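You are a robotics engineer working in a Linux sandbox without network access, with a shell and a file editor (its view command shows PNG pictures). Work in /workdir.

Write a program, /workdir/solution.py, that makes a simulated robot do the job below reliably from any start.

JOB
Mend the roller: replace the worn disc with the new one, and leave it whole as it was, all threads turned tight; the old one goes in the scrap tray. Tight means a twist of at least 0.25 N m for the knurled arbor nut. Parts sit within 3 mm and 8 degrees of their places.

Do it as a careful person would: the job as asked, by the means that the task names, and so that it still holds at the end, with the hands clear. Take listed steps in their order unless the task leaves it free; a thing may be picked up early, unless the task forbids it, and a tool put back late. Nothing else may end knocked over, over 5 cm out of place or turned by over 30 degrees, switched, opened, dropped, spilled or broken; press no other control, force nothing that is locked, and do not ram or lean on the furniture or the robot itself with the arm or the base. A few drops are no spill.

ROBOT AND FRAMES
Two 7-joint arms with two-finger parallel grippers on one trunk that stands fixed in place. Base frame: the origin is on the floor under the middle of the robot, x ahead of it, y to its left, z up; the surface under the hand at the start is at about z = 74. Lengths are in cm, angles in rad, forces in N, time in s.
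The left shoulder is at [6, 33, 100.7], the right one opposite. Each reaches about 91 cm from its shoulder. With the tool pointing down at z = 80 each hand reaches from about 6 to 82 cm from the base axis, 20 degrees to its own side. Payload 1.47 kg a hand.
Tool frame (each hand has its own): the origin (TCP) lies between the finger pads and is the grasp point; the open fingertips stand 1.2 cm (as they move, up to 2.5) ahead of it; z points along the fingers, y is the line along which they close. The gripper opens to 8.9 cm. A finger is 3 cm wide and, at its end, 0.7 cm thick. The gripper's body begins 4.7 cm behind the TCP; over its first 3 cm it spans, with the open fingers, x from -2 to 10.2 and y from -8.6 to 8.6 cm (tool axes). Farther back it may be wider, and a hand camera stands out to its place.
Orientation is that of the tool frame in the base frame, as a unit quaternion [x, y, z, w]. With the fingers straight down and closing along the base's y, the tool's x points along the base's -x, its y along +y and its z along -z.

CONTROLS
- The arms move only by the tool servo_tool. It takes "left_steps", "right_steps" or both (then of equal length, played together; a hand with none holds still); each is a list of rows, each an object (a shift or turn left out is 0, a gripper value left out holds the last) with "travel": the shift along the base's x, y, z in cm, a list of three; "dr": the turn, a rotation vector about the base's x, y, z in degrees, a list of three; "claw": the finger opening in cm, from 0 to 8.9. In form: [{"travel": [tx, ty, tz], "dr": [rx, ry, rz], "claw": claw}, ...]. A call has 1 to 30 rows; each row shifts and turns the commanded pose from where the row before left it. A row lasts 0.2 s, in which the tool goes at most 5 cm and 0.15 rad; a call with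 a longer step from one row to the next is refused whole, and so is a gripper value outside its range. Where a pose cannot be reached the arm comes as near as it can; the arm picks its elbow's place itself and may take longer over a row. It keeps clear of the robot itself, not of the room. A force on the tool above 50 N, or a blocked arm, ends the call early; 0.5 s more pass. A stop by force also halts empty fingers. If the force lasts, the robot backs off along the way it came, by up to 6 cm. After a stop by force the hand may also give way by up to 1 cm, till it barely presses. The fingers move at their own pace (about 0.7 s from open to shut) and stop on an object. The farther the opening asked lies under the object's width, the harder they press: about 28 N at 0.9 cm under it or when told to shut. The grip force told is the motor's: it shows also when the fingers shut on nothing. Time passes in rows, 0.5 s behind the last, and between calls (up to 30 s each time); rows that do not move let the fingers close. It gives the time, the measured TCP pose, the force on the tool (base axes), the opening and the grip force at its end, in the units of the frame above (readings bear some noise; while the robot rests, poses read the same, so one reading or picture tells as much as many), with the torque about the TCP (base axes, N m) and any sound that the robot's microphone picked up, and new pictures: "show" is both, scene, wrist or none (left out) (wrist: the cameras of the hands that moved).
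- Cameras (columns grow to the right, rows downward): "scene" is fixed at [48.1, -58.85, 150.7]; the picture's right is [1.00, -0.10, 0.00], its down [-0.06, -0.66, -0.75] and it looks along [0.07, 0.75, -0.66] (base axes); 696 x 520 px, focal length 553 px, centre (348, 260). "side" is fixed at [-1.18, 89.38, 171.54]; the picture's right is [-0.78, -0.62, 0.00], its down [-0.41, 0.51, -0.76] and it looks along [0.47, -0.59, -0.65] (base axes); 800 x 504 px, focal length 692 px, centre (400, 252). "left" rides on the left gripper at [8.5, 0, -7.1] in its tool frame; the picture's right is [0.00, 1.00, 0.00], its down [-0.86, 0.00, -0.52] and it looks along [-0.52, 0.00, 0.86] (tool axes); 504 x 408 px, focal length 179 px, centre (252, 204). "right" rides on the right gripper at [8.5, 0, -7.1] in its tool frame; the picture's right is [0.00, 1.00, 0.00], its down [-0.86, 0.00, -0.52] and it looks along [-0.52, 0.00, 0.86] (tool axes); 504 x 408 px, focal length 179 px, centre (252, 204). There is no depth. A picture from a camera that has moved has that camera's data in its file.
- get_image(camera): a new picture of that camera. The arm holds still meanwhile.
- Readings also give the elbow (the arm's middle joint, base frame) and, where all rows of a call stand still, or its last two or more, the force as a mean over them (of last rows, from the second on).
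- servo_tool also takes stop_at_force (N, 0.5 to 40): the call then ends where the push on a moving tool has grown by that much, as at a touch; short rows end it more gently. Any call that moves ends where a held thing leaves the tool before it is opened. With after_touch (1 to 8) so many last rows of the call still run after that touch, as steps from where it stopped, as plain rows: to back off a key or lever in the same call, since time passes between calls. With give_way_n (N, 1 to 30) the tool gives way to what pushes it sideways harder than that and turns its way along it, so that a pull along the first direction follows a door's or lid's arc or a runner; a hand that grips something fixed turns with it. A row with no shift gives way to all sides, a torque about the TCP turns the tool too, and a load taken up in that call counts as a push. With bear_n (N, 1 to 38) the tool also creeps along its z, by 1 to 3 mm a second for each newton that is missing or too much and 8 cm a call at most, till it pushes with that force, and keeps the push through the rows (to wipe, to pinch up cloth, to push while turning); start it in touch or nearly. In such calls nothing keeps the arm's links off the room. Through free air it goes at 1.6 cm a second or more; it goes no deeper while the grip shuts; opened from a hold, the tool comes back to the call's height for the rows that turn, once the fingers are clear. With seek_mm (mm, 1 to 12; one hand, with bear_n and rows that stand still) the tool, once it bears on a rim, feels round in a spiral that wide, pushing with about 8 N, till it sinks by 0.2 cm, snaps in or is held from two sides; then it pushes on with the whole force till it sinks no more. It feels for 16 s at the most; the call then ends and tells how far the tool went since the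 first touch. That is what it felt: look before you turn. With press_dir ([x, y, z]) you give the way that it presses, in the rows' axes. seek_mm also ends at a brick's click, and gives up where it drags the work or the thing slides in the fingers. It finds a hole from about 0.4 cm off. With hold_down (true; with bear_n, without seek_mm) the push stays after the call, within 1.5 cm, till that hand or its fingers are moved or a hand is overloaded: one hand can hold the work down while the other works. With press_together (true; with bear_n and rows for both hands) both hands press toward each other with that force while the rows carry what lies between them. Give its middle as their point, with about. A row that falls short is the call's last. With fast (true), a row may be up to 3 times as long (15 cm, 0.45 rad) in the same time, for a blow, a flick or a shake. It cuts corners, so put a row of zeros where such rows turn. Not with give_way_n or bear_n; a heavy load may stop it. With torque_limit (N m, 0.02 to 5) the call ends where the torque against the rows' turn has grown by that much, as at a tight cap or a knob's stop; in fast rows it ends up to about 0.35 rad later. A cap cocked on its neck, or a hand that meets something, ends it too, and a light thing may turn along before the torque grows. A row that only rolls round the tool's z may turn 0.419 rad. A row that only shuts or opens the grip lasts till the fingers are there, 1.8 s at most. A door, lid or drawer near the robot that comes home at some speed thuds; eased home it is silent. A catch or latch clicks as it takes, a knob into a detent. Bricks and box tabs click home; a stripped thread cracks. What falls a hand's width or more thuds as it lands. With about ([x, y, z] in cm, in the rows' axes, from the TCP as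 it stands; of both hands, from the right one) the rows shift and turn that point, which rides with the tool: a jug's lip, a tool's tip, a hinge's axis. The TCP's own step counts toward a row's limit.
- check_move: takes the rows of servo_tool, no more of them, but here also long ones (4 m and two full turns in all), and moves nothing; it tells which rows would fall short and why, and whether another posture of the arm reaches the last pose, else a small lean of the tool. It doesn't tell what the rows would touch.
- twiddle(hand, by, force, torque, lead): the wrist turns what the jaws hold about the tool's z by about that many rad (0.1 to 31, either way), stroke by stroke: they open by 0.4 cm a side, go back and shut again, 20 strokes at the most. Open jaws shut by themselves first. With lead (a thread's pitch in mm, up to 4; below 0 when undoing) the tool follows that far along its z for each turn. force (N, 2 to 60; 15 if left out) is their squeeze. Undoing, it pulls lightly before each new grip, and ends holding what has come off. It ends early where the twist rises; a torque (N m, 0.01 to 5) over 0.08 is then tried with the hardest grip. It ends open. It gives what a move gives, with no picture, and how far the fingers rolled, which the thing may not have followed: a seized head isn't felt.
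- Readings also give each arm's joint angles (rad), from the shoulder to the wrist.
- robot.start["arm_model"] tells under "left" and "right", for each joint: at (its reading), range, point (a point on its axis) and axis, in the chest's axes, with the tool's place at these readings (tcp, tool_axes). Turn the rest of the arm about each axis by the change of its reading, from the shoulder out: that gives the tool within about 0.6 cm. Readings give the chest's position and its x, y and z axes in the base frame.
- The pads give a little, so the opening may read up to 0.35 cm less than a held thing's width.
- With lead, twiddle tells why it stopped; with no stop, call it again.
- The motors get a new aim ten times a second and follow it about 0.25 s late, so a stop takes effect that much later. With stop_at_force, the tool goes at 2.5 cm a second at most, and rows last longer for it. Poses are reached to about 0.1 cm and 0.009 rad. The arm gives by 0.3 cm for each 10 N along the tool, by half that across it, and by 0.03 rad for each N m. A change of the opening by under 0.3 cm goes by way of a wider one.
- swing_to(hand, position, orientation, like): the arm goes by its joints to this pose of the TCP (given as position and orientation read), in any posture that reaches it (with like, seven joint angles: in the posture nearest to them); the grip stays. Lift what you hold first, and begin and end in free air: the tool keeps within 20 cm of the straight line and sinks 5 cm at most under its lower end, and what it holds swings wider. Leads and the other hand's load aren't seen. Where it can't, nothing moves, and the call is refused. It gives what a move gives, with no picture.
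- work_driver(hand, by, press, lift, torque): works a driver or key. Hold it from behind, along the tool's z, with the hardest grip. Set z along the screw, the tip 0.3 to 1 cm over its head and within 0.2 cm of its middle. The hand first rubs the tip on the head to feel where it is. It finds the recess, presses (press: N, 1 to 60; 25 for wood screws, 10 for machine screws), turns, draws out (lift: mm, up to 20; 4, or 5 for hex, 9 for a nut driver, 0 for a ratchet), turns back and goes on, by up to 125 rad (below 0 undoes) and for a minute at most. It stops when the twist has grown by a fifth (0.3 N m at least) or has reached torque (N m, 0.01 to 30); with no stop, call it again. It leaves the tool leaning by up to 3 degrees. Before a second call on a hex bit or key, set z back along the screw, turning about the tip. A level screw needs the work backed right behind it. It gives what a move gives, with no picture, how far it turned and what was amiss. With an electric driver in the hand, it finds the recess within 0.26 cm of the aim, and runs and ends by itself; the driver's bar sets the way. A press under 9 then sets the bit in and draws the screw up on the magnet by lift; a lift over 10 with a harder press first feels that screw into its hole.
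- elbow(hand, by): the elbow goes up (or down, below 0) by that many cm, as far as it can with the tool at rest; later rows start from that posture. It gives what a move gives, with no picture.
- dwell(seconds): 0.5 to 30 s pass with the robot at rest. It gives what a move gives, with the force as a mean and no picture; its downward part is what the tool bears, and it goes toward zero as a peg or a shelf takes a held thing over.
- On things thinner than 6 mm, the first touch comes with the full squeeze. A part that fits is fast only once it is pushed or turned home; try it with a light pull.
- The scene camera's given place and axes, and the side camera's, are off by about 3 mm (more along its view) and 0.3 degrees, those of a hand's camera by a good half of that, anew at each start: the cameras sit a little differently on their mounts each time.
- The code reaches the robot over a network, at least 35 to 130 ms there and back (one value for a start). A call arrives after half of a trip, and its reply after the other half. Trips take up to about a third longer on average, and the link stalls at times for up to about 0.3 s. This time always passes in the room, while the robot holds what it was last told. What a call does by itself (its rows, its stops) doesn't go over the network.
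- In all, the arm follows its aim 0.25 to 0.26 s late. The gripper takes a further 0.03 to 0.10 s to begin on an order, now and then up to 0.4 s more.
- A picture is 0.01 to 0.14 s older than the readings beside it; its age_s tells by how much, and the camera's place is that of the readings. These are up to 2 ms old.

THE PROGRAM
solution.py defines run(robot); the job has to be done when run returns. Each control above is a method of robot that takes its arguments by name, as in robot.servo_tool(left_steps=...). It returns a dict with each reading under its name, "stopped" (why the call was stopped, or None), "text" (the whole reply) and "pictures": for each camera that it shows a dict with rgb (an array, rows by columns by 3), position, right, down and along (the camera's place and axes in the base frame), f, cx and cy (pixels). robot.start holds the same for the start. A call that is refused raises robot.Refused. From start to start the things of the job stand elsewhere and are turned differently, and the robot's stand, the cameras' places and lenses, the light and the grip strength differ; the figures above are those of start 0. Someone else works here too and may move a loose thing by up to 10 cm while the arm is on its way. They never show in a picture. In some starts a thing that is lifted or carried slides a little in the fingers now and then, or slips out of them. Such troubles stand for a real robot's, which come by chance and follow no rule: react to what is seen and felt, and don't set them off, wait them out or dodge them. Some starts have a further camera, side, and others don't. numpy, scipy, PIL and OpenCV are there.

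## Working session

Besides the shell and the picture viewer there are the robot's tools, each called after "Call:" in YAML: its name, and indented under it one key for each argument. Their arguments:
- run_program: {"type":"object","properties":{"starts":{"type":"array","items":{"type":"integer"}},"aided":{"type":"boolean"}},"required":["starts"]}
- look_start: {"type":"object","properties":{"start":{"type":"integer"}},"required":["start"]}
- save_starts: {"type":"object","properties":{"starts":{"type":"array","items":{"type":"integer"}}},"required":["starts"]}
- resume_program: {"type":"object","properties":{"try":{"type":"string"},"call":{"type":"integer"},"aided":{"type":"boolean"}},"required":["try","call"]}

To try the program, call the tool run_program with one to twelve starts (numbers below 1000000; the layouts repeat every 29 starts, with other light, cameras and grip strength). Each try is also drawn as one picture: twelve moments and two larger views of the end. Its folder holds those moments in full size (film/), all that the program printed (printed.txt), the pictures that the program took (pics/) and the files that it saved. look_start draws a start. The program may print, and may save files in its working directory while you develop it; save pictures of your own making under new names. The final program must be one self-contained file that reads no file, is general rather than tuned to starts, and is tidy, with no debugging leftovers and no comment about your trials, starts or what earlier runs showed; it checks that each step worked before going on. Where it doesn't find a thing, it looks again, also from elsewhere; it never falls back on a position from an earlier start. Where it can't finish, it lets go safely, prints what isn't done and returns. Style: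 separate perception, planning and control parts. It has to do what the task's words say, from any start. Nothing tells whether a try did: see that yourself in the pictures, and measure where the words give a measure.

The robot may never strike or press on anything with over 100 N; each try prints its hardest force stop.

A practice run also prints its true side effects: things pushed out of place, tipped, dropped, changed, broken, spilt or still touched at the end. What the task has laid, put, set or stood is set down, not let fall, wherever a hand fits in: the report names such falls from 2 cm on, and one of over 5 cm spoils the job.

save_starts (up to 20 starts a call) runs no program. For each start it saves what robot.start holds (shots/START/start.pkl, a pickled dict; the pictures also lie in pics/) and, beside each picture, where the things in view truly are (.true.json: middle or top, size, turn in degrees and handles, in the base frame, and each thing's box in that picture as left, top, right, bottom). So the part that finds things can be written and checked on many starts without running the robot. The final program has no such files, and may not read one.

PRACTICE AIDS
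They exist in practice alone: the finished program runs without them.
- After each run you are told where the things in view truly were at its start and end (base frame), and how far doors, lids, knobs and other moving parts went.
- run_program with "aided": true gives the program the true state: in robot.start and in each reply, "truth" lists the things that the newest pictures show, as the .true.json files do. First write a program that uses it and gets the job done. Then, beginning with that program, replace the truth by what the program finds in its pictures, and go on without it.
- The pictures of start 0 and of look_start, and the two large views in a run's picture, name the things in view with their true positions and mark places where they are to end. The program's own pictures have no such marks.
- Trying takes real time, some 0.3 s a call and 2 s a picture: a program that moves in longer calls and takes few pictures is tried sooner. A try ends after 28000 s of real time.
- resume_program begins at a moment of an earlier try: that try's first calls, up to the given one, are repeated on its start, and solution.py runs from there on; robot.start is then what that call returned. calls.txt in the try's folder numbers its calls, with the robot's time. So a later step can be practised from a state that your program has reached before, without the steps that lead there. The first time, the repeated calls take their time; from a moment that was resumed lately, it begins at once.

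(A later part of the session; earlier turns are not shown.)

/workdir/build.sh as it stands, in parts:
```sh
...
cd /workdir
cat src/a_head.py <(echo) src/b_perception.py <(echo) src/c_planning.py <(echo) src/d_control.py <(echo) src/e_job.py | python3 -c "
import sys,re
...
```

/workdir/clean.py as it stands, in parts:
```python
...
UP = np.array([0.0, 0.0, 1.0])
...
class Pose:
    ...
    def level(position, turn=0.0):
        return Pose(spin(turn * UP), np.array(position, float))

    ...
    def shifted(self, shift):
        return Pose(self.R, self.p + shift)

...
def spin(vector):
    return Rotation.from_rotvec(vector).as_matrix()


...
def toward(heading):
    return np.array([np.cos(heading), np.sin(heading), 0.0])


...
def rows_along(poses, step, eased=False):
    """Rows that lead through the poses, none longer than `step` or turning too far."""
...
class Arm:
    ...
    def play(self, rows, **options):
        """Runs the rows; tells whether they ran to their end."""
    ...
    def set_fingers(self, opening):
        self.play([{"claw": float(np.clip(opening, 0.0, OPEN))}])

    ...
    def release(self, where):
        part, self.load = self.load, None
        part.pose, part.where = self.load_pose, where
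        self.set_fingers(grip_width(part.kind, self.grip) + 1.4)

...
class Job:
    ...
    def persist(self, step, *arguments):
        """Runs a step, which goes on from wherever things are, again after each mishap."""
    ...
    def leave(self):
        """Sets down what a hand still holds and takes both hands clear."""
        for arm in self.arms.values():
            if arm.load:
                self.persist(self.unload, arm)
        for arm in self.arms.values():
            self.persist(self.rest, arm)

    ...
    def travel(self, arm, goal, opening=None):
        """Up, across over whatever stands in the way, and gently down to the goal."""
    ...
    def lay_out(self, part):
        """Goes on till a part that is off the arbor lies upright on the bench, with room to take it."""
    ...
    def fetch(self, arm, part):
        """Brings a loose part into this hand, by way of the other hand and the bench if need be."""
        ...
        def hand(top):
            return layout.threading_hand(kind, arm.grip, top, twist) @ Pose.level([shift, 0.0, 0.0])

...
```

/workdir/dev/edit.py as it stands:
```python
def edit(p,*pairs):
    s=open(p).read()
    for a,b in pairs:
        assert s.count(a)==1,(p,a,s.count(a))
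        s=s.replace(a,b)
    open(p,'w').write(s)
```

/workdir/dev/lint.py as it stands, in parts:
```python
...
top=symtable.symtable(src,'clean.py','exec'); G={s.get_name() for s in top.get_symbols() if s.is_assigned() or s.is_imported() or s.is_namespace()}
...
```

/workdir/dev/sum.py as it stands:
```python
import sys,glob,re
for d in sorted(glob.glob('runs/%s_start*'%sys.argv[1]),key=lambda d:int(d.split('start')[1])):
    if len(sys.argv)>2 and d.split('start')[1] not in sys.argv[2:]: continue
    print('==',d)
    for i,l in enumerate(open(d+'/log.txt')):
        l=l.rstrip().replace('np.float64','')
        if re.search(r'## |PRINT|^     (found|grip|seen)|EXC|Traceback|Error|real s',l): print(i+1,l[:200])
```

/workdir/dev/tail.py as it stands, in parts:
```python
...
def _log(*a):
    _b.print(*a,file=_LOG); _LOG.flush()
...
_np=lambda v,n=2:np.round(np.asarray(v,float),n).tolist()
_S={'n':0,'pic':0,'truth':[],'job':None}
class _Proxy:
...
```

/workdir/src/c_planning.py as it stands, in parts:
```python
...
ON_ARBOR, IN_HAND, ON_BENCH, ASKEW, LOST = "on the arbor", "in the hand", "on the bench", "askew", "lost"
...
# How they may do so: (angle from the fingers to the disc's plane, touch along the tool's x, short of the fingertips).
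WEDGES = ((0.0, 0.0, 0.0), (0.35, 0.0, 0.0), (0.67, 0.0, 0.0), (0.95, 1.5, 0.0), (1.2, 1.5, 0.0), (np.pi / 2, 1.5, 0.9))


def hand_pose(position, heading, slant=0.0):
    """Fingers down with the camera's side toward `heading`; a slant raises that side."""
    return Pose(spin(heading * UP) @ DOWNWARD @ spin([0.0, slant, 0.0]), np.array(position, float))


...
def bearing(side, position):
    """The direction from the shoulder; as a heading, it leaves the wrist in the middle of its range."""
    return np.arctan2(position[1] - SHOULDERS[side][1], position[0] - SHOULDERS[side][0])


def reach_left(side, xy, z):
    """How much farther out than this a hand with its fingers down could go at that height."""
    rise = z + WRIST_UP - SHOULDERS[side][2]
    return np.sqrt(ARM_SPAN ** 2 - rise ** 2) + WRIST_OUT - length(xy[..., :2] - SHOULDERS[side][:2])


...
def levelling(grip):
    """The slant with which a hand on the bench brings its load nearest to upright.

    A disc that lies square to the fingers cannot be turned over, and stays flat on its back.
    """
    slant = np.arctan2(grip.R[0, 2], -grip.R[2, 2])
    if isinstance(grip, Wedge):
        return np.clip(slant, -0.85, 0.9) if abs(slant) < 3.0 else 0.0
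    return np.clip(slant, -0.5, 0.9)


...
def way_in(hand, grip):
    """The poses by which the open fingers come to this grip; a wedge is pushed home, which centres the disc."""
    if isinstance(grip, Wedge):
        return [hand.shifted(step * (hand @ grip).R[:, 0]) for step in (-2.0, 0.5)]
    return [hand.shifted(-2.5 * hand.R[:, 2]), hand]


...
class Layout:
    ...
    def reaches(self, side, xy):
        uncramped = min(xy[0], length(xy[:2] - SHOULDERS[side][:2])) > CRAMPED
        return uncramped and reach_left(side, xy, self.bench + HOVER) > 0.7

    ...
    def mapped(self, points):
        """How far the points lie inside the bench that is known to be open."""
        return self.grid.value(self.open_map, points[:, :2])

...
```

```bash
cd /workdir && python3 - <<'EOF'
import sys; sys.path.insert(0,'dev')
from edit import edit
p='src/c_planning.py'
edit(p,
('''WEDGES = ((0.0, 0.0, 0.0), (0.35, 0.0, 0.0), (0.67, 0.0, 0.0), (0.95, 1.5, 0.0), (1.2, 1.5, 0.0), (np.pi / 2, 1.5, 0.9))
''','''WEDGES = ((0.0, 0.0, 0.0), (0.35, 0.0, 0.0), (0.67, 0.0, 0.0), (0.95, 1.5, 0.0), (1.2, 1.5, 0.0),
          (np.pi / 2, 1.5, 0.9), (1.85, 1.5, 0.7))
'''),
("if abs(slant) < 3.0 else","if grip.R[2, 0] > 0.3 else"),
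("A disc that lies square to the fingers cannot be turned over, and stays flat on its back.","A disc that is wedged square to the fingers cannot be turned over, and stays on its back."),
('''        return [hand.shifted(step * (hand @ grip).R[:, 0]) for step in (-2.0, 0.5)]
''','''        inward = (hand @ grip).R[:, 0]
        return [hand.shifted(2.0 * (max(inward[2], 0.0) * UP - inward)), hand.shifted(0.5 * inward)]
'''))
EOF
./build.sh && python3 dev/lint.py; sed -i 's/\[-12:\]/[-14:]/' dev/t_wedge.py; OMP_NUM_THREADS=1 OPENBLAS_NUM_THREADS=1 python3 dev/t_wedge.py | grep "^165\|^150\|^128\|^\[" | cut -c1-170
cat > exp/discdrop.py <<'EOF'

# ---- practice only: drop the spare disc again and again, and recover it
def _exp(robot):
    job=Job(robot); views=job.persist(job.survey); job.persist(job.measure_arbor,views)
    lay=job.layout; part,=lay.parts; A=job.worker
    rng=np.random.default_rng(int(abs(lay.arbor[0]*1000))+SEED)
    for n in range(DROPS):
        job.persist(job.fetch_again,part)
        mode=MODES[n%len(MODES)]
        for _ in range(300):
            far=rng.uniform(4.5,8) if mode=='stack' else rng.uniform(15,26)
            xy=lay.arbor+far*toward(rng.uniform(0,6.28))
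            if lay.reaches(A.side,xy) and reach_left(A.side,xy,99)>(0 if mode=='stack' else 8) and lay.mapped(xy[None])[0]>(5 if mode=='stack' else 12) and xy[0]<lay.arbor[0]+3: break
        try:
            if mode=='stack':
                job.travel(A,hand_pose([*xy[:2],lay.travel_height],bearing(A.side,xy)))
                A.release(LOST)
            else:
                az=bearing(A.side,xy)+rng.choice([-1.7,1.7])
                job.travel(A,hand_pose([*xy[:2],104],az)); top=A.pose
                R=spin(rng.uniform(1.7,2.2)*np.cross(-UP,toward(az)))@top.R
                A.play(rows_along([top,Pose(R,np.array([*xy[:2],101.]))],3.0))
                A.load=None; part.where=LOST; part.pose=Pose.level([*xy[:2],76]); A.set_fingers(8.9)
                A.play(rows_along([A.pose,top],3.0))
        except Mishap as e:
            _log('   ## could not drop',e); continue
        _log('   ## DROP',n,mode,'far %.1f'%far)
        job.persist(job.lay_out,part)
        _log('   ## RECOVERED',n,part.where,_np(part.place))
    job.leave()
def fetch_again(self,part):
    self.lay_out(part); self.fetch(self.worker,part)
Job.fetch_again=fetch_again
def run(robot):
    t0=_time.time(); _S['truth']=robot.start.get('truth')
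    try: _exp(_Proxy(robot))
    except Exception: _log(_tb.format_exc())
    _log('real s',round(_time.time()-t0))
SEED,DROPS,MODES=0,6,('flip','stack')
EOF
cat clean.py dev/tail.py exp/discdrop.py > solution.py
```

```text
1969 solution.py
unused globals ['run']
unused members []
unknown members ['CELL']
[-1.6   0.    3.53] x [0. 0. 1.] z [-1.  0.  0.] lev -49 left 41 tcp [3.  0.  6.1] part low 0.00 hull low 0.65 1
[-0.72  0.    3.94] x [0.34 0.   0.94] z [-0.94  0.    0.34] lev -49 left 61 tcp [2.5 0.  7.5] part low -0.00 hull low 2.08 1
[0.16 0.   4.03] x [0.62 0.   0.78] z [-0.78  0.    0.62] lev -49 left 80 tcp [1.8 0.  8.1] part low 0.00 hull low 2.67 1
[2.42 0.   3.88] x [0.81 0.   0.58] z [-0.58  0.    0.81] lev -49 left 96 tcp [0.2 0.  9.3] part low 0.00 hull low 3.83 1
[3.05 0.   3.57] x [0.93 0.   0.36] z [-0.36  0.    0.93] lev -49 left 110 tcp [-0.4  0.   9. ] part low 0.00 hull low 3.57 1
[3.78 0.   1.95] x [1. 0. 0.] z [0. 0. 1.] lev 0 left 180 tcp [-3.8  0.   2. ] part low 0.00 hull low 0.70 1
[4.13 0.   1.46] x [ 0.96  0.   -0.28] z [0.28 0.   0.96] lev 0 left 164 tcp [-3.8  0.   2. ] part low 0.00 hull low 0.76 1
[1.6  0.   3.53] x [-0.  0.  1.] z [1. 0. 0.] lev 52 left 38 tcp [-3.1  0.   5.8] part low 0.00 hull low 3.82 1
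[0.72 0.   3.94] x [-0.34  0.    0.94] z [0.94 0.   0.34] lev 52 left 58 tcp [-2.6  0.   7.3] part low -0.00 hull low 5.34 1
[-0.16  0.    4.03] x [-0.62  0.    0.78] z [0.78 0.   0.62] lev 52 left 77 tcp [-2.  0.  8.] part low 0.00 hull low 6.05 1
[-2.42  0.    3.88] x [-0.81  0.    0.58] z [0.58 0.   0.81] lev 52 left 93 tcp [-0.4  0.   9.3] part low 0.00 hull low 7.30 1
[-3.05  0.    3.57] x [-0.93  0.    0.36] z [0.36 0.   0.93] lev 52 left 107 tcp [0.1 0.  9.1] part low 0.00 hull low 7.13 1
[-3.78  0.    1.95] x [-1.  0.  0.] z [0. 0. 1.] lev 0 left 180 tcp [3.8 0.  2. ] part low 0.00 hull low 0.70 1
[-4.13  0.    1.46] x [-0.96  0.   -0.28] z [-0.28  0.    0.96] lev 0 left 164 tcp [3.8 0.  2. ] part low 0.00 hull low 0.76 1
165 10.5 az215 67 1 | first room 0.2 lean 6 off -138 wedge 1 lev 0 left 164 | roomiest room 0.2 lean 6 off -138 wedge 1 lev 0 left 164 0.2
165 10.5 az180 67 3 | first room 0.7 lean 6 off -136 wedge 1 lev 0 left 164 | roomiest room 1.3 lean 1 off -161 wedge 1 lev 0 left 164 0.2
165 10.5 az270 67 0 | first [] | roomiest room -0.2 lean 31 off -71 wedge 1 lev 0 left 164 0.2
165 10.5 az90 67 3 | first room 1.3 lean 1 off 82 wedge 1 lev 0 left 164 | roomiest room 1.3 lean 1 off 82 wedge 1 lev 0 left 164 0.2
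165 10.5 az45 67 3 | first room 1.3 lean 1 off 43 wedge 1 lev 0 left 164 | roomiest room 1.3 lean 1 off 43 wedge 1 lev 0 left 164 0.2
165 10.5 az0 67 3 | first room 1.3 lean 1 off 9 wedge 1 lev 0 left 164 | roomiest room 1.3 lean 1 off 9 wedge 1 lev 0 left 164 0.2
150 10.0 az215 74 2 | first room 0.7 lean 46 off -127 wedge 1 lev 0 left 164 | roomiest room 0.7 lean 46 off -127 wedge 1 lev 0 left 164 0.2
150 10.0 az180 74 3 | first room 3.1 lean 14 off -162 wedge 1 lev 0 left 164 | roomiest room 3.1 lean 14 off -162 wedge 1 lev 0 left 164 0.2
150 10.0 az270 74 2 | first room -0.1 lean 46 off -71 wedge 1 lev 0 left 164 | roomiest room -0.1 lean 46 off -71 wedge 1 lev 0 left 164 0.2
150 10.0 az90 74 3 | first room 3.1 lean 14 off 83 wedge 1 lev 0 left 164 | roomiest room 3.1 lean 14 off 83 wedge 1 lev 0 left 164 0.2
150 10.0 az45 74 3 | first room 3.1 lean 14 off 44 wedge 1 lev 0 left 164 | roomiest room 3.1 lean 14 off 44 wedge 1 lev 0 left 164 0.2
150 10.0 az0 74 3 | first room 3.1 lean 14 off 9 wedge 1 lev 0 left 164 | roomiest room 3.1 lean 14 off 9 wedge 1 lev 0 left 164 0.2
128 7.5 az215 77 2 | first room -0.1 lean 52 off 52 wedge 1 lev 0 left 180 | roomiest room -0.1 lean 52 off -128 wedge 1 lev 0 left 180 0.2
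128 7.5 az180 77 2 | first room -0.1 lean 52 off 14 wedge 1 lev 0 left 180 | roomiest room -0.1 lean 52 off 14 wedge 1 lev 0 left 180 0.2
128 7.5 az270 77 1 | first room -0.1 lean 52 off 108 wedge 1 lev 0 left 180 | roomiest room -0.1 lean 52 off 108 wedge 1 lev 0 left 180 0.2
128 7.5 az90 77 2 | first room -0.1 lean 52 off -83 wedge 1 lev 0 left 180 | roomiest room -0.1 lean 52 off -83 wedge 1 lev 0 left 180 0.2
128 7.5 az45 77 2 | first room -0.1 lean 52 off 53 wedge 1 lev 0 left 180 | roomiest room -0.1 lean 52 off 53 wedge 1 lev 0 left 180 0.2
128 7.5 az0 77 2 | first room -0.1 lean 52 off 11 wedge 1 lev 0 left 180 | roomiest room -0.1 lean 52 off -169 wedge 1 lev 0 left 180 0.2
```

Call:
run_program:
  starts: [0,3,4,5,16,17]
  aided: true

```text
start 0: the program ran to its end; ended at 673 s after 262 calls; force stops 0; side effects: br disc was dropped, not set down; picture: runs/036_start0/film.png
truly, at the start (base frame, cm): disc middle [61.5, 13.0, 79.3], turned -90.0 degrees; disc middle [61.5, 13.0, 82.5], turned -90.0 degrees; disc middle [50.7, 36.3, 75.1], turned 177.0 degrees; disc middle [61.5, 13.0, 88.9], turned -90.0 degrees; roller flange middle [61.5, 13.0, 90.5], turned -90.0 degrees; knurled arbor nut middle [61.5, 13.0, 92.0], turned -90.0 degrees; worn disc middle [61.5, 13.0, 85.7], turned -90.0 degrees; scrap top [57.7, -12.0, 74.4], turned -86.0 degrees; scrap tray middle [57.7, -12.0, 75.7], turned -86.0 degrees
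truly, at the end (base frame, cm): disc middle [61.5, 13.0, 79.3], turned -90.0 degrees; disc middle [61.5, 13.0, 82.5], turned -90.0 degrees; disc middle [51.9, 18.5, 75.1], turned -26.0 degrees; disc middle [61.5, 13.0, 88.9], turned -90.0 degrees; roller flange middle [61.5, 13.0, 90.5], turned -90.0 degrees; knurled arbor nut middle [61.5, 13.0, 92.0], turned -90.0 degrees; worn disc middle [61.5, 13.0, 85.7], turned -90.0 degrees; scrap top [57.8, -13.9, 74.4], turned -86.0 degrees
Trying again: the fingers did not close on the disc.
Trying again: the fingers did not close on the disc.
Trying again: the fingers did not close on the disc.
Trying again: the fingers did not close on the disc.

start 3: the program ran to its end; ended at 1459 s after 488 calls; force stops 0; side effects: br disc was dropped, not set down; picture: runs/036_start3/film.png
truly, at the start (base frame, cm): disc middle [51.5, -27.0, 79.3], turned -90.0 degrees; disc middle [51.5, -27.0, 82.5], turned -90.0 degrees; disc middle [57.4, -7.4, 75.1], turned -25.0 degrees; disc middle [51.5, -27.0, 88.9], turned -90.0 degrees; roller flange middle [51.5, -27.0, 90.5], turned -90.0 degrees; knurled arbor nut middle [51.5, -27.0, 92.0], turned -90.0 degrees; worn disc middle [51.5, -27.0, 85.7], turned -90.0 degrees; scrap top [66.9, -44.5, 74.4], turned -90.0 degrees
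truly, at the end (base frame, cm): disc middle [51.5, -27.0, 79.3], turned -90.0 degrees; disc middle [51.5, -27.0, 82.5], turned -90.0 degrees; disc middle [48.6, -46.0, 75.1], turned -26.0 degrees; disc middle [51.5, -27.0, 88.9], turned -90.0 degrees; roller flange middle [51.5, -27.0, 90.5], turned -90.0 degrees; knurled arbor nut middle [51.5, -27.0, 92.0], turned -96.0 degrees; worn disc middle [51.5, -27.0, 85.7], turned -90.0 degrees; scrap top [69.7, -44.4, 74.4], turned -92.0 degrees
Trying again: the fingers did not close on the disc.
Trying again: the fingers did not close on the disc.

start 4: the program ran to its end; ended at 569 s after 139 calls; force stops 0; side effects: br disc on the floor; picture: runs/036_start4/film.png
truly, at the start (base frame, cm): disc middle [51.5, 23.0, 79.3], turned -90.0 degrees; disc middle [51.5, 23.0, 82.5], turned -90.0 degrees; disc middle [47.4, 41.9, 75.1], turned 147.0 degrees; disc middle [51.5, 23.0, 88.9], turned -90.0 degrees; roller flange middle [51.5, 23.0, 90.5], turned -90.0 degrees; knurled arbor nut middle [51.5, 23.0, 92.0], turned -90.0 degrees; worn disc middle [51.5, 23.0, 85.7], turned -90.0 degrees; scrap top [46.0, 0.2, 74.4], turned -116.0 degrees; scrap tray middle [46.0, 0.2, 75.7], turned -116.0 degrees
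truly, at the end (base frame, cm): disc middle [51.5, 23.0, 79.3], turned -90.0 degrees; disc middle [51.5, 23.0, 82.5], turned -90.0 degrees; disc middle [-303.5, 162.4, 5.0], turned -29.0 degrees; disc middle [51.5, 23.0, 88.9], turned -90.0 degrees; roller flange middle [51.5, 23.0, 90.5], turned -90.0 degrees; knurled arbor nut middle [51.5, 23.0, 92.0], turned -90.0 degrees; worn disc middle [51.5, 23.0, 85.7], turned -90.0 degrees; scrap top [46.0, 0.2, 74.4], turned -116.0 degrees; leaflet middle [75.2, 57.0, 87.3], turned -72.0 degrees

start 5: the program ran to its end; ended at 1475 s after 500 calls; force stops 0; side effects: br disc was dropped, not set down; picture: runs/036_start5/film.png
truly, at the start (base frame, cm): disc middle [61.5, 13.0, 79.3], turned -90.0 degrees; disc middle [61.5, 13.0, 82.5], turned -90.0 degrees; disc middle [41.8, 27.0, 75.1], turned -106.0 degrees; disc middle [61.5, 13.0, 88.9], turned -90.0 degrees; roller flange middle [61.5, 13.0, 90.5], turned -90.0 degrees; knurled arbor nut middle [61.5, 13.0, 92.0], turned -90.0 degrees; worn disc middle [61.5, 13.0, 85.7], turned -90.0 degrees; scrap top [62.5, -12.0, 74.4], turned -62.0 degrees
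truly, at the end (base frame, cm): disc middle [61.5, 13.0, 79.3], turned -90.0 degrees; disc middle [61.5, 13.0, 82.5], turned -90.0 degrees; disc middle [48.3, 41.9, 75.1], turned 131.0 degrees; disc middle [61.5, 13.0, 88.9], turned -90.0 degrees; roller flange middle [61.5, 13.0, 90.5], turned -90.0 degrees; knurled arbor nut middle [61.5, 13.0, 92.0], turned -90.0 degrees; worn disc middle [61.5, 13.0, 85.7], turned -90.0 degrees; scrap top [67.5, -26.6, 74.4], turned -32.0 degrees
Trying again: the fingers did not close on the disc.
Trying again: the fingers did not close on the disc.
Trying again: the fingers did not close on the disc.
Trying again: the fingers did not close on the disc.
Trying again: the left hand did not get to where it was sent.
Trying again: swing_to was refused: it found no way there; nothing moved.

start 16: the program ran to its end; ended at 1387 s after 465 calls; force stops 0; side effects: br disc was dropped, not set down; picture: runs/036_start16/film.png
truly, at the start (base frame, cm): disc middle [66.5, 8.0, 79.3], turned -90.0 degrees; disc middle [66.5, 8.0, 82.5], turned -90.0 degrees; disc middle [69.2, 25.9, 75.1], turned 38.0 degrees; disc middle [66.5, 8.0, 88.9], turned -90.0 degrees; roller flange middle [66.5, 8.0, 90.5], turned -90.0 degrees; knurled arbor nut middle [66.5, 8.0, 92.0], turned -90.0 degrees; worn disc middle [66.5, 8.0, 85.7], turned -90.0 degrees; scrap top [72.5, -15.8, 74.4], turned -126.0 degrees
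truly, at the end (base frame, cm): disc middle [66.5, 8.0, 79.3], turned -90.0 degrees; disc middle [66.5, 8.0, 82.5], turned -90.0 degrees; disc middle [47.0, -13.9, 75.1], turned 15.0 degrees; disc middle [66.5, 8.0, 88.9], turned -90.0 degrees; roller flange middle [66.5, 8.0, 90.5], turned -90.0 degrees; knurled arbor nut middle [66.5, 8.0, 92.0], turned -93.0 degrees; worn disc middle [66.5, 8.0, 85.7], turned -90.0 degrees; scrap top [74.8, -18.7, 74.4], turned -117.0 degrees
Trying again: the fingers did not close on the disc.
Trying again: the fingers did not close on the disc.

start 17: the program ran to its end; ended at 1023 s after 357 calls; force stops 0; side effects: br disc was dropped, not set down; picture: runs/036_start17/film.png
truly, at the start (base frame, cm): disc middle [51.5, 23.0, 79.3], turned -90.0 degrees; disc middle [51.5, 23.0, 82.5], turned -90.0 degrees; disc middle [61.4, 33.7, 75.1], turned -34.0 degrees; disc middle [51.5, 23.0, 88.9], turned -90.0 degrees; roller flange middle [51.5, 23.0, 90.5], turned -90.0 degrees; knurled arbor nut middle [51.5, 23.0, 92.0], turned -90.0 degrees; worn disc middle [51.5, 23.0, 85.7], turned -90.0 degrees; scrap top [61.5, 3.6, 74.4], turned -68.0 degrees
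truly, at the end (base frame, cm): disc middle [51.5, 23.0, 79.3], turned -90.0 degrees; disc middle [51.5, 23.0, 82.5], turned -90.0 degrees; disc middle [68.0, 44.5, 75.1], turned -164.0 degrees; disc middle [51.5, 23.0, 88.9], turned -90.0 degrees; roller flange middle [51.5, 23.0, 90.5], turned -90.0 degrees; knurled arbor nut middle [51.5, 23.0, 92.0], turned -90.0 degrees; worn disc middle [51.5, 23.0, 85.7], turned -90.0 degrees; scrap top [61.5, 3.6, 74.4], turned -68.0 degrees
Trying again: the fingers did not close on the disc.
Trying again: the disc slipped out of the fingers.
Trying again: the left hand did not get to where it was sent.
```

```bash
cd /workdir; python3 dev/sum.py 036 | grep -v "  seen" | cut -c1-150
```

```text
== runs/036_start0
80    ## DROP 0 flip far 20.3
99      found on the bench [48.19, 3.53, 75.04] 0  TRUE [48.2, 3.5, 75.1] tilt 0
100    ## RECOVERED 0 on the bench [48.19, 3.53]
123    ## DROP 1 stack far 7.8
144      found askew [54.36, -1.41, 76.88] 23  TRUE [54.3, -1.4, 76.8] tilt 21
154      grip [([1.48, 0.0, 2.85], -22.0)]
163    ## RECOVERED 1 on the bench [46.03, 5.47]
187    ## DROP 2 flip far 17.7
210      found askew [46.56, 14.93, 75.04] 180  TRUE [46.5, 14.9, 75.1] tilt 180
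221 PRINT Trying again: the fingers did not close on the disc.
245      found askew [47.64, 16.05, 75.04] 180  TRUE [47.7, 16.1, 75.1] tilt 180
256 PRINT Trying again: the fingers did not close on the disc.
280      found askew [48.97, 16.93, 75.04] 180  TRUE [49.0, 16.9, 75.1] tilt 180
291 PRINT Trying again: the fingers did not close on the disc.
315      found askew [50.21, 17.99, 75.04] 180  TRUE [50.2, 18.0, 75.1] tilt 180
326 PRINT Trying again: the fingers did not close on the disc.
373 Traceback (most recent call last):
391 real s 1040
== runs/036_start3
82    ## DROP 0 flip far 20.2
100      found askew [56.77, -44.41, 77.05] 25  TRUE [56.7, -44.4, 77.0] tilt 23
108      grip [([1.48, 0.0, 2.85], -22.0)]
117    ## RECOVERED 0 on the bench [49.02, -44.03]
139    ## DROP 1 stack far 4.9
157      found askew [19.89, -16.46, 75.04] 0  TRUE [19.9, -16.5, 75.1] tilt 0
166      grip [([0.0, 0.0, 2.75], 0.0)]
175    ## RECOVERED 1 on the bench [32.47, -16.53]
199    ## DROP 2 flip far 19.3
224      found on the bench [23.04, 3.4, 75.04] 0  TRUE [23.0, 3.4, 75.1] tilt 0
225    ## RECOVERED 2 on the bench [23.04, 3.4]
246    ## DROP 3 stack far 7.2
264      found askew [18.82, -38.14, 75.04] 180  TRUE [18.9, -38.1, 75.1] tilt 180
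275 PRINT Trying again: the fingers did not close on the disc.
294      found askew [17.68, -37.73, 75.04] 180  TRUE [17.8, -37.7, 75.1] tilt 180
308      grip [([-3.44, 0.0, 2.54], 52.0)]
336      found askew [33.31, -45.88, 75.04] 180  TRUE [33.3, -45.9, 75.1] tilt 180
346      grip [([1.02, 0.0, 3.35], -49.0)]
373      found on the bench [34.75, -50.52, 75.04] 0  TRUE [34.7, -50.5, 75.1] tilt 0
374    ## RECOVERED 3 on the bench [34.75, -50.52]
399    ## DROP 4 flip far 16.0
528      found askew [42.84, -70.74, 75.04] 180  TRUE [42.8, -70.7, 75.1] tilt 180
537 PRINT Trying again: the fingers did not close on the disc.
557      found askew [42.06, -72.35, 75.04] 180  TRUE [42.1, -72.4, 75.1] tilt 180
567      grip [([1.02, 0.0, 3.35], -49.0)]
594      found on the bench [38.22, -62.35, 75.04] 0  TRUE [38.2, -62.4, 75.1] tilt 0
595    ## RECOVERED 4 on the bench [38.22, -62.35]
616    ## DROP 5 stack far 5.7
636      found askew [55.76, -43.4, 75.04] 180  TRUE [55.8, -43.4, 75.1] tilt 180
645      grip [([1.02, 0.0, 3.35], -49.0)]
674      found on the bench [48.65, -45.95, 75.04] 0  TRUE [48.6, -46.0, 75.1] tilt 0
675    ## RECOVERED 5 on the bench [48.65, -45.95]
679 real s 2100
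== runs/036_start4
83    ## DROP 0 flip far 23.3
205 Traceback (most recent call last):
223 real s 1044
== runs/036_start5
82    ## DROP 0 flip far 17.6
116      found askew [56.86, 6.55, 78.98] 67  TRUE [56.9, 6.6, 78.9] tilt 66
125      grip [([-1.67, 0.0, 2.72], 45.0)]
134    ## RECOVERED 0 on the bench [46.98, 1.47]
156    ## DROP 1 stack far 6.3
174      found askew [54.17, -3.66, 75.05] 180  TRUE [54.2, -3.6, 75.1] tilt 180
184 PRINT Trying again: the fingers did not close on the disc.
203      found askew [55.29, -4.98, 75.05] 180
212 PRINT Trying again: the fingers did not close on the disc.
231      found askew [56.3, -5.83, 75.05] 180  TRUE [56.3, -5.8, 75.1] tilt 180
240 PRINT Trying again: the fingers did not close on the disc.
260      found askew [56.77, -4.4, 75.05] 180  TRUE [56.8, -4.4, 75.1] tilt 180
270 PRINT Trying again: the fingers did not close on the disc.
294      found askew [57.59, -2.72, 75.05] 180  TRUE [57.6, -2.7, 75.1] tilt 180
305      grip [([1.02, 0.0, 3.35], -49.0)]
315 PRINT Trying again: the left hand did not get to where it was sent.
320 #224 swing_to EXC Refused('it found no way there; nothing moved')
321 PRINT Trying again: swing_to was refused: it found no way there; nothing moved.
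347      found on the bench [41.6, 37.9, 75.05] 0  TRUE [41.6, 37.9, 75.1] tilt 0
348    ## RECOVERED 1 on the bench [41.6, 37.9]
373    ## DROP 2 flip far 24.0
420      found on the bench [36.3, -22.54, 75.05] 0  TRUE [36.3, -22.5, 75.1] tilt 0
421    ## RECOVERED 2 on the bench [36.3, -22.54]
442    ## DROP 3 stack far 4.5
524      found askew [45.21, -27.94, 75.05] 180  TRUE [45.2, -28.0, 75.1] tilt 180
533      grip [([1.02, 0.0, 3.35], -49.0)]
561      found on the bench [43.88, -23.81, 75.05] 0  TRUE [43.9, -23.8, 75.1] tilt 0
562    ## RECOVERED 3 on the bench [43.88, -23.81]
587    ## DROP 4 flip far 25.5
611      found on the bench [58.19, 25.55, 75.05] 0  TRUE [58.2, 25.6, 75.1] tilt 0
612    ## RECOVERED 4 on the bench [58.19, 25.55]
636    ## DROP 5 stack far 7.1
654      found askew [49.53, 36.47, 75.05] 180  TRUE [49.5, 36.5, 75.1] tilt 180
663      grip [([1.02, 0.0, 3.35], -49.0)]
690      found on the bench [48.32, 41.93, 75.05] 0  TRUE [48.3, 41.9, 75.1] tilt 0
691    ## RECOVERED 5 on the bench [48.32, 41.93]
695 real s 2083
== runs/036_start16
82    ## DROP 0 flip far 25.5
100      found askew [43.39, -5.53, 75.05] 180  TRUE [43.4, -5.6, 75.1] tilt 180
110      grip [([1.02, 0.0, 3.35], -49.0)]
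139      found on the bench [46.34, -9.32, 75.05] 0  TRUE [46.3, -9.3, 75.1] tilt 0
140    ## RECOVERED 0 on the bench [46.34, -9.32]
162    ## DROP 1 stack far 6.0
180      found on the bench [46.24, -11.76, 75.05] 0  TRUE [46.2, -11.8, 75.1] tilt 0
181    ## RECOVERED 1 on the bench [46.24, -11.76]
206    ## DROP 2 flip far 19.6
356      found askew [61.59, 67.12, 75.05] 180  TRUE [61.6, 67.2, 75.1] tilt 180
366      grip [([1.02, 0.0, 3.35], -49.0)]
395      found on the bench [62.51, 58.03, 75.05] 0  TRUE [62.5, 58.0, 75.1] tilt 0
396    ## RECOVERED 2 on the bench [62.51, 58.03]
417    ## DROP 3 stack far 7.2
436      found askew [59.29, -16.14, 75.53] 5  TRUE [59.2, -16.0, 75.1] tilt 0
444 PRINT Trying again: the fingers did not close on the disc.
463      found on the bench [59.09, -16.47, 75.05] 0  TRUE [59.1, -16.5, 75.1] tilt 0
464    ## RECOVERED 3 on the bench [59.09, -16.47]
515    ## DROP 4 flip far 18.7
533      found on the bench [66.14, 40.46, 75.05] 0  TRUE [66.1, 40.4, 75.1] tilt 0
534    ## RECOVERED 4 on the bench [66.14, 40.46]
555    ## DROP 5 stack far 6.9
573      found askew [51.47, -10.61, 75.05] 180  TRUE [51.5, -10.6, 75.1] tilt 180
583 PRINT Trying again: the fingers did not close on the disc.
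602      found askew [53.21, -10.07, 75.05] 180  TRUE [53.2, -10.1, 75.1] tilt 180
612      grip [([1.02, 0.0, 3.35], -49.0)]
641      found on the bench [47.01, -13.91, 75.05] 0  TRUE [47.0, -13.9, 75.1] tilt 0
642    ## RECOVERED 5 on the bench [47.01, -13.91]
647 real s 2005
== runs/036_start17
83    ## DROP 0 flip far 15.8
101      found on the bench [51.34, 43.37, 75.05] 0  TRUE [51.3, 43.4, 75.1] tilt 0
102    ## RECOVERED 0 on the bench [51.34, 43.37]
123    ## DROP 1 stack far 6.4
146      found askew [46.87, 35.23, 75.05] 180  TRUE [46.9, 35.3, 75.1] tilt 180
156 PRINT Trying again: the fingers did not close on the disc.
181      found askew [47.39, 33.84, 75.05] 180  TRUE [47.4, 33.9, 75.1] tilt 180
191      grip [([1.02, 0.0, 3.35], -49.0)]
218      found on the bench [44.65, 39.88, 75.05] 0  TRUE [44.6, 39.9, 75.1] tilt 0
219    ## RECOVERED 1 on the bench [44.65, 39.88]
242    ## DROP 2 flip far 18.5
261      found on the bench [34.44, -0.75, 75.05] 0  TRUE [34.4, -0.7, 75.1] tilt 0
262    ## RECOVERED 2 on the bench [34.44, -0.75]
283    ## DROP 3 stack far 4.9
303      found askew [35.28, 27.51, 75.05] 180  TRUE [35.3, 27.5, 75.1] tilt 180
313 PRINT Trying again: the disc slipped out of the fingers.
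337      found askew [35.63, 26.34, 75.05] 180  TRUE [35.6, 26.4, 75.1] tilt 180
344 PRINT Trying again: the left hand did not get to where it was sent.
370      found askew [35.61, 26.35, 75.05] 180  TRUE [35.6, 26.4, 75.1] tilt 180
380      grip [([1.02, 0.0, 3.35], -49.0)]
408      found on the bench [36.17, 33.38, 75.05] 0  TRUE [36.2, 33.4, 75.1] tilt 0
409    ## RECOVERED 3 on the bench [36.17, 33.38]
432    ## DROP 4 flip far 20.9
457      found on the bench [33.59, 48.12, 75.05] 0  TRUE [33.6, 48.1, 75.1] tilt 0
458    ## RECOVERED 4 on the bench [33.59, 48.12]
480    ## DROP 5 stack far 6.7
503      found on the bench [67.96, 44.44, 75.05] 0  TRUE [68.0, 44.5, 75.1] tilt 0
504    ## RECOVERED 5 on the bench [67.96, 44.44]
508 real s 1545
```

```bash
cd /workdir && sed -n 210,222p runs/036_start0/log.txt | cut -c1-220; sed -n 245,257p runs/036_start0/log.txt | cut -c1-220;  sed -n 327,392p runs/036_start0/log.txt | grep -v "image\|dwell" | cut -c1-250
```

```text
     found askew [46.56, 14.93, 75.04] 180  TRUE [46.5, 14.9, 75.1] tilt 180
>> regrasp disc
#143 check every row is in reach
#144 t347 l 2r [0.0, 0.0, 4.02] g- -> p[48.03, 16.82, 95.93] h-127.5 lean[-0.1, 0.1] F[0.3, 0.3, 0.8] gap8.88 q7 -1.8  
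#145 t354 l 30r [-4.62, -5.56, -12.24] claw 8.9 g- -> p[43.42, 11.31, 83.7] h39.4 lean[33.4, 27.6] F[0.0, 0.4, 0.1] gap8.88 q7 1.9  
#146 t355 l 5r [-0.27, -0.33, -0.74] g- -> p[43.17, 10.94, 82.93] h49.4 lean[29.3, 34.2] F[0.4, -0.6, 0.4] gap8.88 q7 2.0  
#147 t359 l 15r [-0.03, -0.0, -5.61] g6.0 -> p[43.17, 10.93, 77.42] h49.3 lean[29.4, 34.1] F[0.0, -0.2, -0.7] gap8.88 q7 2.0  
#148 t361 l 8r [-0.03, 0.01, -1.1] g6.0 -> p[43.2, 11.01, 76.27] h49.8 lean[29.2, 34.0] F[0.1, 0.0, -0.9] gap8.88 q7 2.0  
#149 t365 l 17r [1.56, 1.83, 0.05] g6.0 -> p[44.67, 12.79, 76.37] h49.1 lean[29.3, 34.2] F[0.6, -0.3, 1.8] gap8.88 q7 2.0  
#150 t366 l 1r [0.0, 0.0, 0.0] claw 7.3 g- -> p[44.72, 12.63, 76.61] h49.4 lean[29.4, 34.3] F[-1.1, -1.5, 8.7] gap7.92 q7 2.0  
#151 t369 l 1r [0.0, 0.0, 0.0] claw 8.9 g- -> p[44.66, 12.56, 76.83] h49.3 lean[29.4, 34.2] F[0.1, -0.2, 1.0] gap8.87 q7 2.0  
PRINT Trying again: the fingers did not close on the disc.
>> search disc
     found askew [47.64, 16.05, 75.04] 180  TRUE [47.7, 16.1, 75.1] tilt 180
>> regrasp disc
#170 check every row is in reach
#171 t430 l 2r [0.0, 0.0, 4.01] g- -> p[49.13, 18.03, 95.9] h-125.3 lean[-0.0, 0.3] F[-0.4, -0.1, 0.2] gap8.87 q7 -1.9  
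#172 t436 l 30r [-5.23, -5.41, -12.58] claw 8.9 g- -> p[43.89, 12.6, 83.37] h38.6 lean[34.5, 27.5] F[-0.3, 0.4, 0.3] gap8.87 q7 1.0  
#173 t438 l 3r [-0.12, -0.13, -0.38] g- -> p[43.79, 12.45, 82.94] h42.9 lean[33.1, 30.2] F[-0.7, 0.2, 0.4] gap8.87 q7 1.1  
#174 t441 l 15r [-0.02, 0.03, -5.62] g6.0 -> p[43.79, 12.48, 77.38] h42.2 lean[33.2, 30.5] F[-0.1, -1.2, 0.0] gap8.87 q7 1.2  
#175 t443 l 8r [-0.02, 0.01, -1.06] g6.0 -> p[43.78, 12.48, 76.35] h42.6 lean[33.1, 30.3] F[-0.3, -0.4, -1.0] gap8.87 q7 1.2  
#176 t447 l 17r [1.83, 1.7, -0.03] g6.0 -> p[45.64, 14.15, 76.48] h42.8 lean[33.0, 30.3] F[-0.4, -0.1, 1.7] gap8.87 q7 1.1  
#177 t449 l 1r [0.0, 0.0, 0.0] claw 7.3 g- -> p[45.65, 13.97, 76.82] h42.7 lean[33.4, 30.5] F[0.2, -2.2, 8.3] gap7.79 q7 1.2  
#178 t451 l 1r [0.0, 0.0, 0.0] claw 8.9 g- -> p[45.58, 13.84, 76.89] h42.6 lean[33.3, 30.5] F[0.3, 0.0, -0.4] gap8.89 q7 1.2  
PRINT Trying again: the fingers did not close on the disc.
>> search disc
>> search disc
#233 t614 l 8r [0.0, 0.0, 22.02] g- -> p[47.65, 17.08, 98.35] h19.1 lean[42.2, 15.0] F[0.2, 0.2, 0.0] gap8.89 q7 -1.2  
>> look_round left  disc
#234 t617 l 14r [2.56, 0.91, 0.59] claw 8.9 g- -> p[49.8, 17.93, 98.92] h63.3 lean[2.9, 6.0] F[0.0, 0.1, 0.9] gap8.89 q7 -1.6  left hand out of reach, approached as far as the arm can: row 12 (row 12: joint 3, 5 at its end (1 is at the shoulder); sho
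     leads [[51.9, 18.5], [51.9, 18.5], [64.8, 8.8], [65.5, 8.9]]  TRUE [51.9, 18.5, 76.2] yaw 4 tilt 180
>> inspect disc [51.9, 18.46]
#237 t649 l 5r [1.91, -1.98, -2.23] claw 8.9 g- -> p[50.38, 17.27, 98.14] h70.9 lean[2.8, 6.3] F[-0.7, -0.3, -0.1] gap8.89 q7 -1.5  left hand out of reach, approached as far as the arm can: row 3 (row 3: joint 3, 5 at its end (1 is at the shoulder); 
#238 t650 l 3r [-0.58, 0.68, 0.78] g- -> p[49.69, 17.95, 98.87] h63.4 lean[4.6, 8.0] F[0.2, -0.3, -0.9] gap8.89 q7 -1.6  
>> look_round left  disc
#239 t652 l 11r [-19.69, 20.05, 13.13] g- -> p[41.2, 26.38, 104.35] h41.9 lean[4.2, 3.7] F[0.7, 0.7, -0.7] gap8.89 q7 -2.2  left hand out of reach, approached as far as the arm can: row 5 (row 5: joint 3, 5 at its end (1 is at the shoulder); short by
#240 t653 l 7r [8.49, -8.43, -5.48] g- -> p[41.28, 26.39, 104.33] h42.1 lean[4.0, 3.7] F[0.1, 0.1, -0.6] gap8.89 q7 -2.2  left hand out of reach, approached as far as the arm can: row 1 (row 1: joint 3, 5 at its end (1 is at the shoulder); short by 0
>> look_round left  disc
#241 t654 l 6r [-11.28, 11.61, 7.67] g- -> p[40.89, 26.67, 104.44] h41.5 lean[4.1, 3.8] F[0.0, 0.4, -0.1] gap8.89 q7 -2.2  left hand out of reach, approached as far as the arm can: row 1 (row 1: joint 3, 5 at its end (1 is at the shoulder); short by 
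#242 t655 l 2r [0.39, -0.28, -0.11] g- -> p[41.24, 26.4, 104.34] h42.1 lean[4.0, 3.7] F[0.1, 0.6, -0.5] gap8.89 q7 -2.2  
>> look_round left  disc
#243 t656 l 6r [-11.24, 11.6, 7.66] g- -> p[40.83, 26.67, 104.44] h41.6 lean[4.0, 3.7] F[-0.8, 0.3, -0.1] gap8.89 q7 -2.2  left hand out of reach, approached as far as the arm can: row 1 (row 1: joint 3, 5 at its end (1 is at the shoulder); short by 
#244 t657 l 2r [0.41, -0.27, -0.1] g- -> p[41.2, 26.41, 104.37] h42.1 lean[4.1, 3.8] F[-0.1, -0.2, -0.3] gap8.89 q7 -2.2  
>> look_round left  disc
#245 t658 l 6r [-11.2, 11.59, 7.63] g- -> p[40.77, 26.74, 104.49] h41.6 lean[4.2, 3.7] F[0.2, 0.1, -1.1] gap8.89 q7 -2.2  left hand out of reach, approached as far as the arm can: row 1 (row 1: joint 3, 5 at its end (1 is at the shoulder); short by 0
#246 t658 l 2r [0.43, -0.33, -0.12] g- -> p[41.19, 26.36, 104.4] h42.1 lean[4.1, 3.8] F[0.2, 0.4, 1.0] gap8.89 q7 -2.2  
>> look_round left  disc
#247 t659 l 6r [-11.19, 11.64, 7.6] g- -> p[40.83, 26.62, 104.57] h41.6 lean[4.1, 3.8] F[-0.2, -0.6, 0.0] gap8.89 q7 -2.2  left hand out of reach, approached as far as the arm can: row 1 (row 1: joint 3, 5 at its end (1 is at the shoulder); short by 
#248 t660 l 2r [0.36, -0.26, -0.17] g- -> p[41.2, 26.36, 104.5] h42.1 lean[4.2, 3.8] F[0.2, -0.8, -0.4] gap8.89 q7 -2.2  
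>> look_round right  disc
#249 t661 l 6r [-11.2, 11.64, 7.5] g- -> p[40.76, 26.6, 104.67] h41.6 lean[4.2, 3.7] F[0.4, 0.0, 0.1] gap8.89 q7 -2.2  left hand out of reach, approached as far as the arm can: row 1 (row 1: joint 3, 5 at its end (1 is at the shoulder); short by 0.8 
#250 t662 l 2r [0.44, -0.24, -0.17] g- -> p[41.25, 26.43, 104.51] h42.1 lean[4.2, 3.8] F[0.1, -0.3, -0.1] gap8.89 q7 -2.2  
>> look_round left  disc
#251 t663 l 6r [-11.25, 11.57, 7.49] g- -> p[40.85, 26.7, 104.69] h41.6 lean[4.2, 3.7] F[-0.4, 0.9, 0.8] gap8.89 q7 -2.2  left hand out of reach, approached as far as the arm can: row 1 (row 1: joint 3, 5 at its end (1 is at the shoulder); short by 0
#252 t664 l 2r [0.4, -0.27, -0.18] g- -> p[41.29, 26.46, 104.48] h42.2 lean[4.2, 3.8] F[-0.1, 0.0, 0.8] gap8.89 q7 -2.2  
>> look_round left  disc
#253 t665 l 6r [-11.29, 11.54, 7.52] g- -> p[40.86, 26.76, 104.6] h41.6 lean[4.2, 3.7] F[-0.3, -0.8, -0.8] gap8.89 q7 -2.2  left hand out of reach, approached as far as the arm can: row 1 (row 1: joint 3, 5 at its end (1 is at the shoulder); short by
#254 t666 l 2r [0.43, -0.3, -0.12] g- -> p[41.28, 26.42, 104.56] h42.2 lean[4.2, 3.8] F[1.1, 0.1, 0.7] gap8.89 q7 -2.2  
>> look_round left  disc
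#255 t667 l 6r [-11.28, 11.58, 7.44] g- -> p[40.84, 26.76, 104.67] h41.6 lean[4.2, 3.7] F[-0.1, 0.3, 0.0] gap8.89 q7 -2.2  left hand out of reach, approached as far as the arm can: row 1 (row 1: joint 3, 5 at its end (1 is at the shoulder); short by 
#256 t668 l 2r [0.44, -0.34, -0.11] g- -> p[41.37, 26.36, 104.56] h42.2 lean[4.1, 3.8] F[-0.4, -0.1, -0.3] gap8.89 q7 -2.2  
>> look_round right  disc
#257 t668 l 6r [-11.37, 11.64, 7.44] g- -> p[40.93, 26.65, 104.66] h41.6 lean[4.2, 3.7] F[0.0, 0.3, -0.1] gap8.89 q7 -2.2  left hand out of reach, approached as far as the arm can: row 1 (row 1: joint 3, 5 at its end (1 is at the shoulder); short by 
#258 t670 l 2r [0.44, -0.29, -0.1] g- -> p[41.41, 26.4, 104.6] h42.2 lean[4.1, 3.8] F[-0.3, -0.8, -0.3] gap8.89 q7 -2.2  
>> look_round right  disc
#259 t670 l 6r [-11.41, 11.6, 7.4] g- -> p[41.05, 26.66, 104.79] h41.7 lean[4.2, 3.7] F[0.3, 0.2, 0.4] gap8.89 q7 -2.2  left hand out of reach, approached as far as the arm can: row 1 (row 1: joint 3, 5 at its end (1 is at the shoulder); short by 0.8
#260 t672 l 2r [0.36, -0.26, -0.19] g- -> p[41.44, 26.39, 104.64] h42.1 lean[4.2, 3.8] F[-0.3, 0.2, -0.3] gap8.89 q7 -2.2  
>> look_round right  disc
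#261 t672 l 6r [-11.44, 11.61, 7.36] g- -> p[41.14, 26.61, 104.73] h41.6 lean[4.2, 3.7] F[-0.2, 0.5, -0.3] gap8.89 q7 -2.2  left hand out of reach, approached as far as the arm can: row 1 (row 1: joint 3, 5 at its end (1 is at the shoulder); short by
#262 t673 l 2r [0.3, -0.22, -0.09] g- -> p[41.42, 26.44, 104.64] h42.1 lean[4.2, 3.8] F[0.9, -0.2, -0.3] gap8.89 q7 -2.2  
Traceback (most recent call last):
  File "solution.py", line 2099, in run
    try: _exp(_Proxy(robot))
         ~~~~^^^^^^^^^^^^^^^
  File "solution.py", line 2091, in _exp
    job.persist(job.lay_out,part)
    ~~~~~~~~~~~^^^^^^^^^^^^^^^^^^
  File "solution.py", line 1489, in persist
    return step(*arguments)
  File "solution.py", line 1762, in lay_out
    self.search(part)
    ~~~~~~~~~~~^^^^^^
  File "solution.py", line 2042, in g
    r=f(self,*a,**k)
  File "solution.py", line 1625, in search
    raise Failure(f"the {part.kind.name} is nowhere to be seen")
<run_path>.Failure: the disc is nowhere to be seen

real s 1040
```

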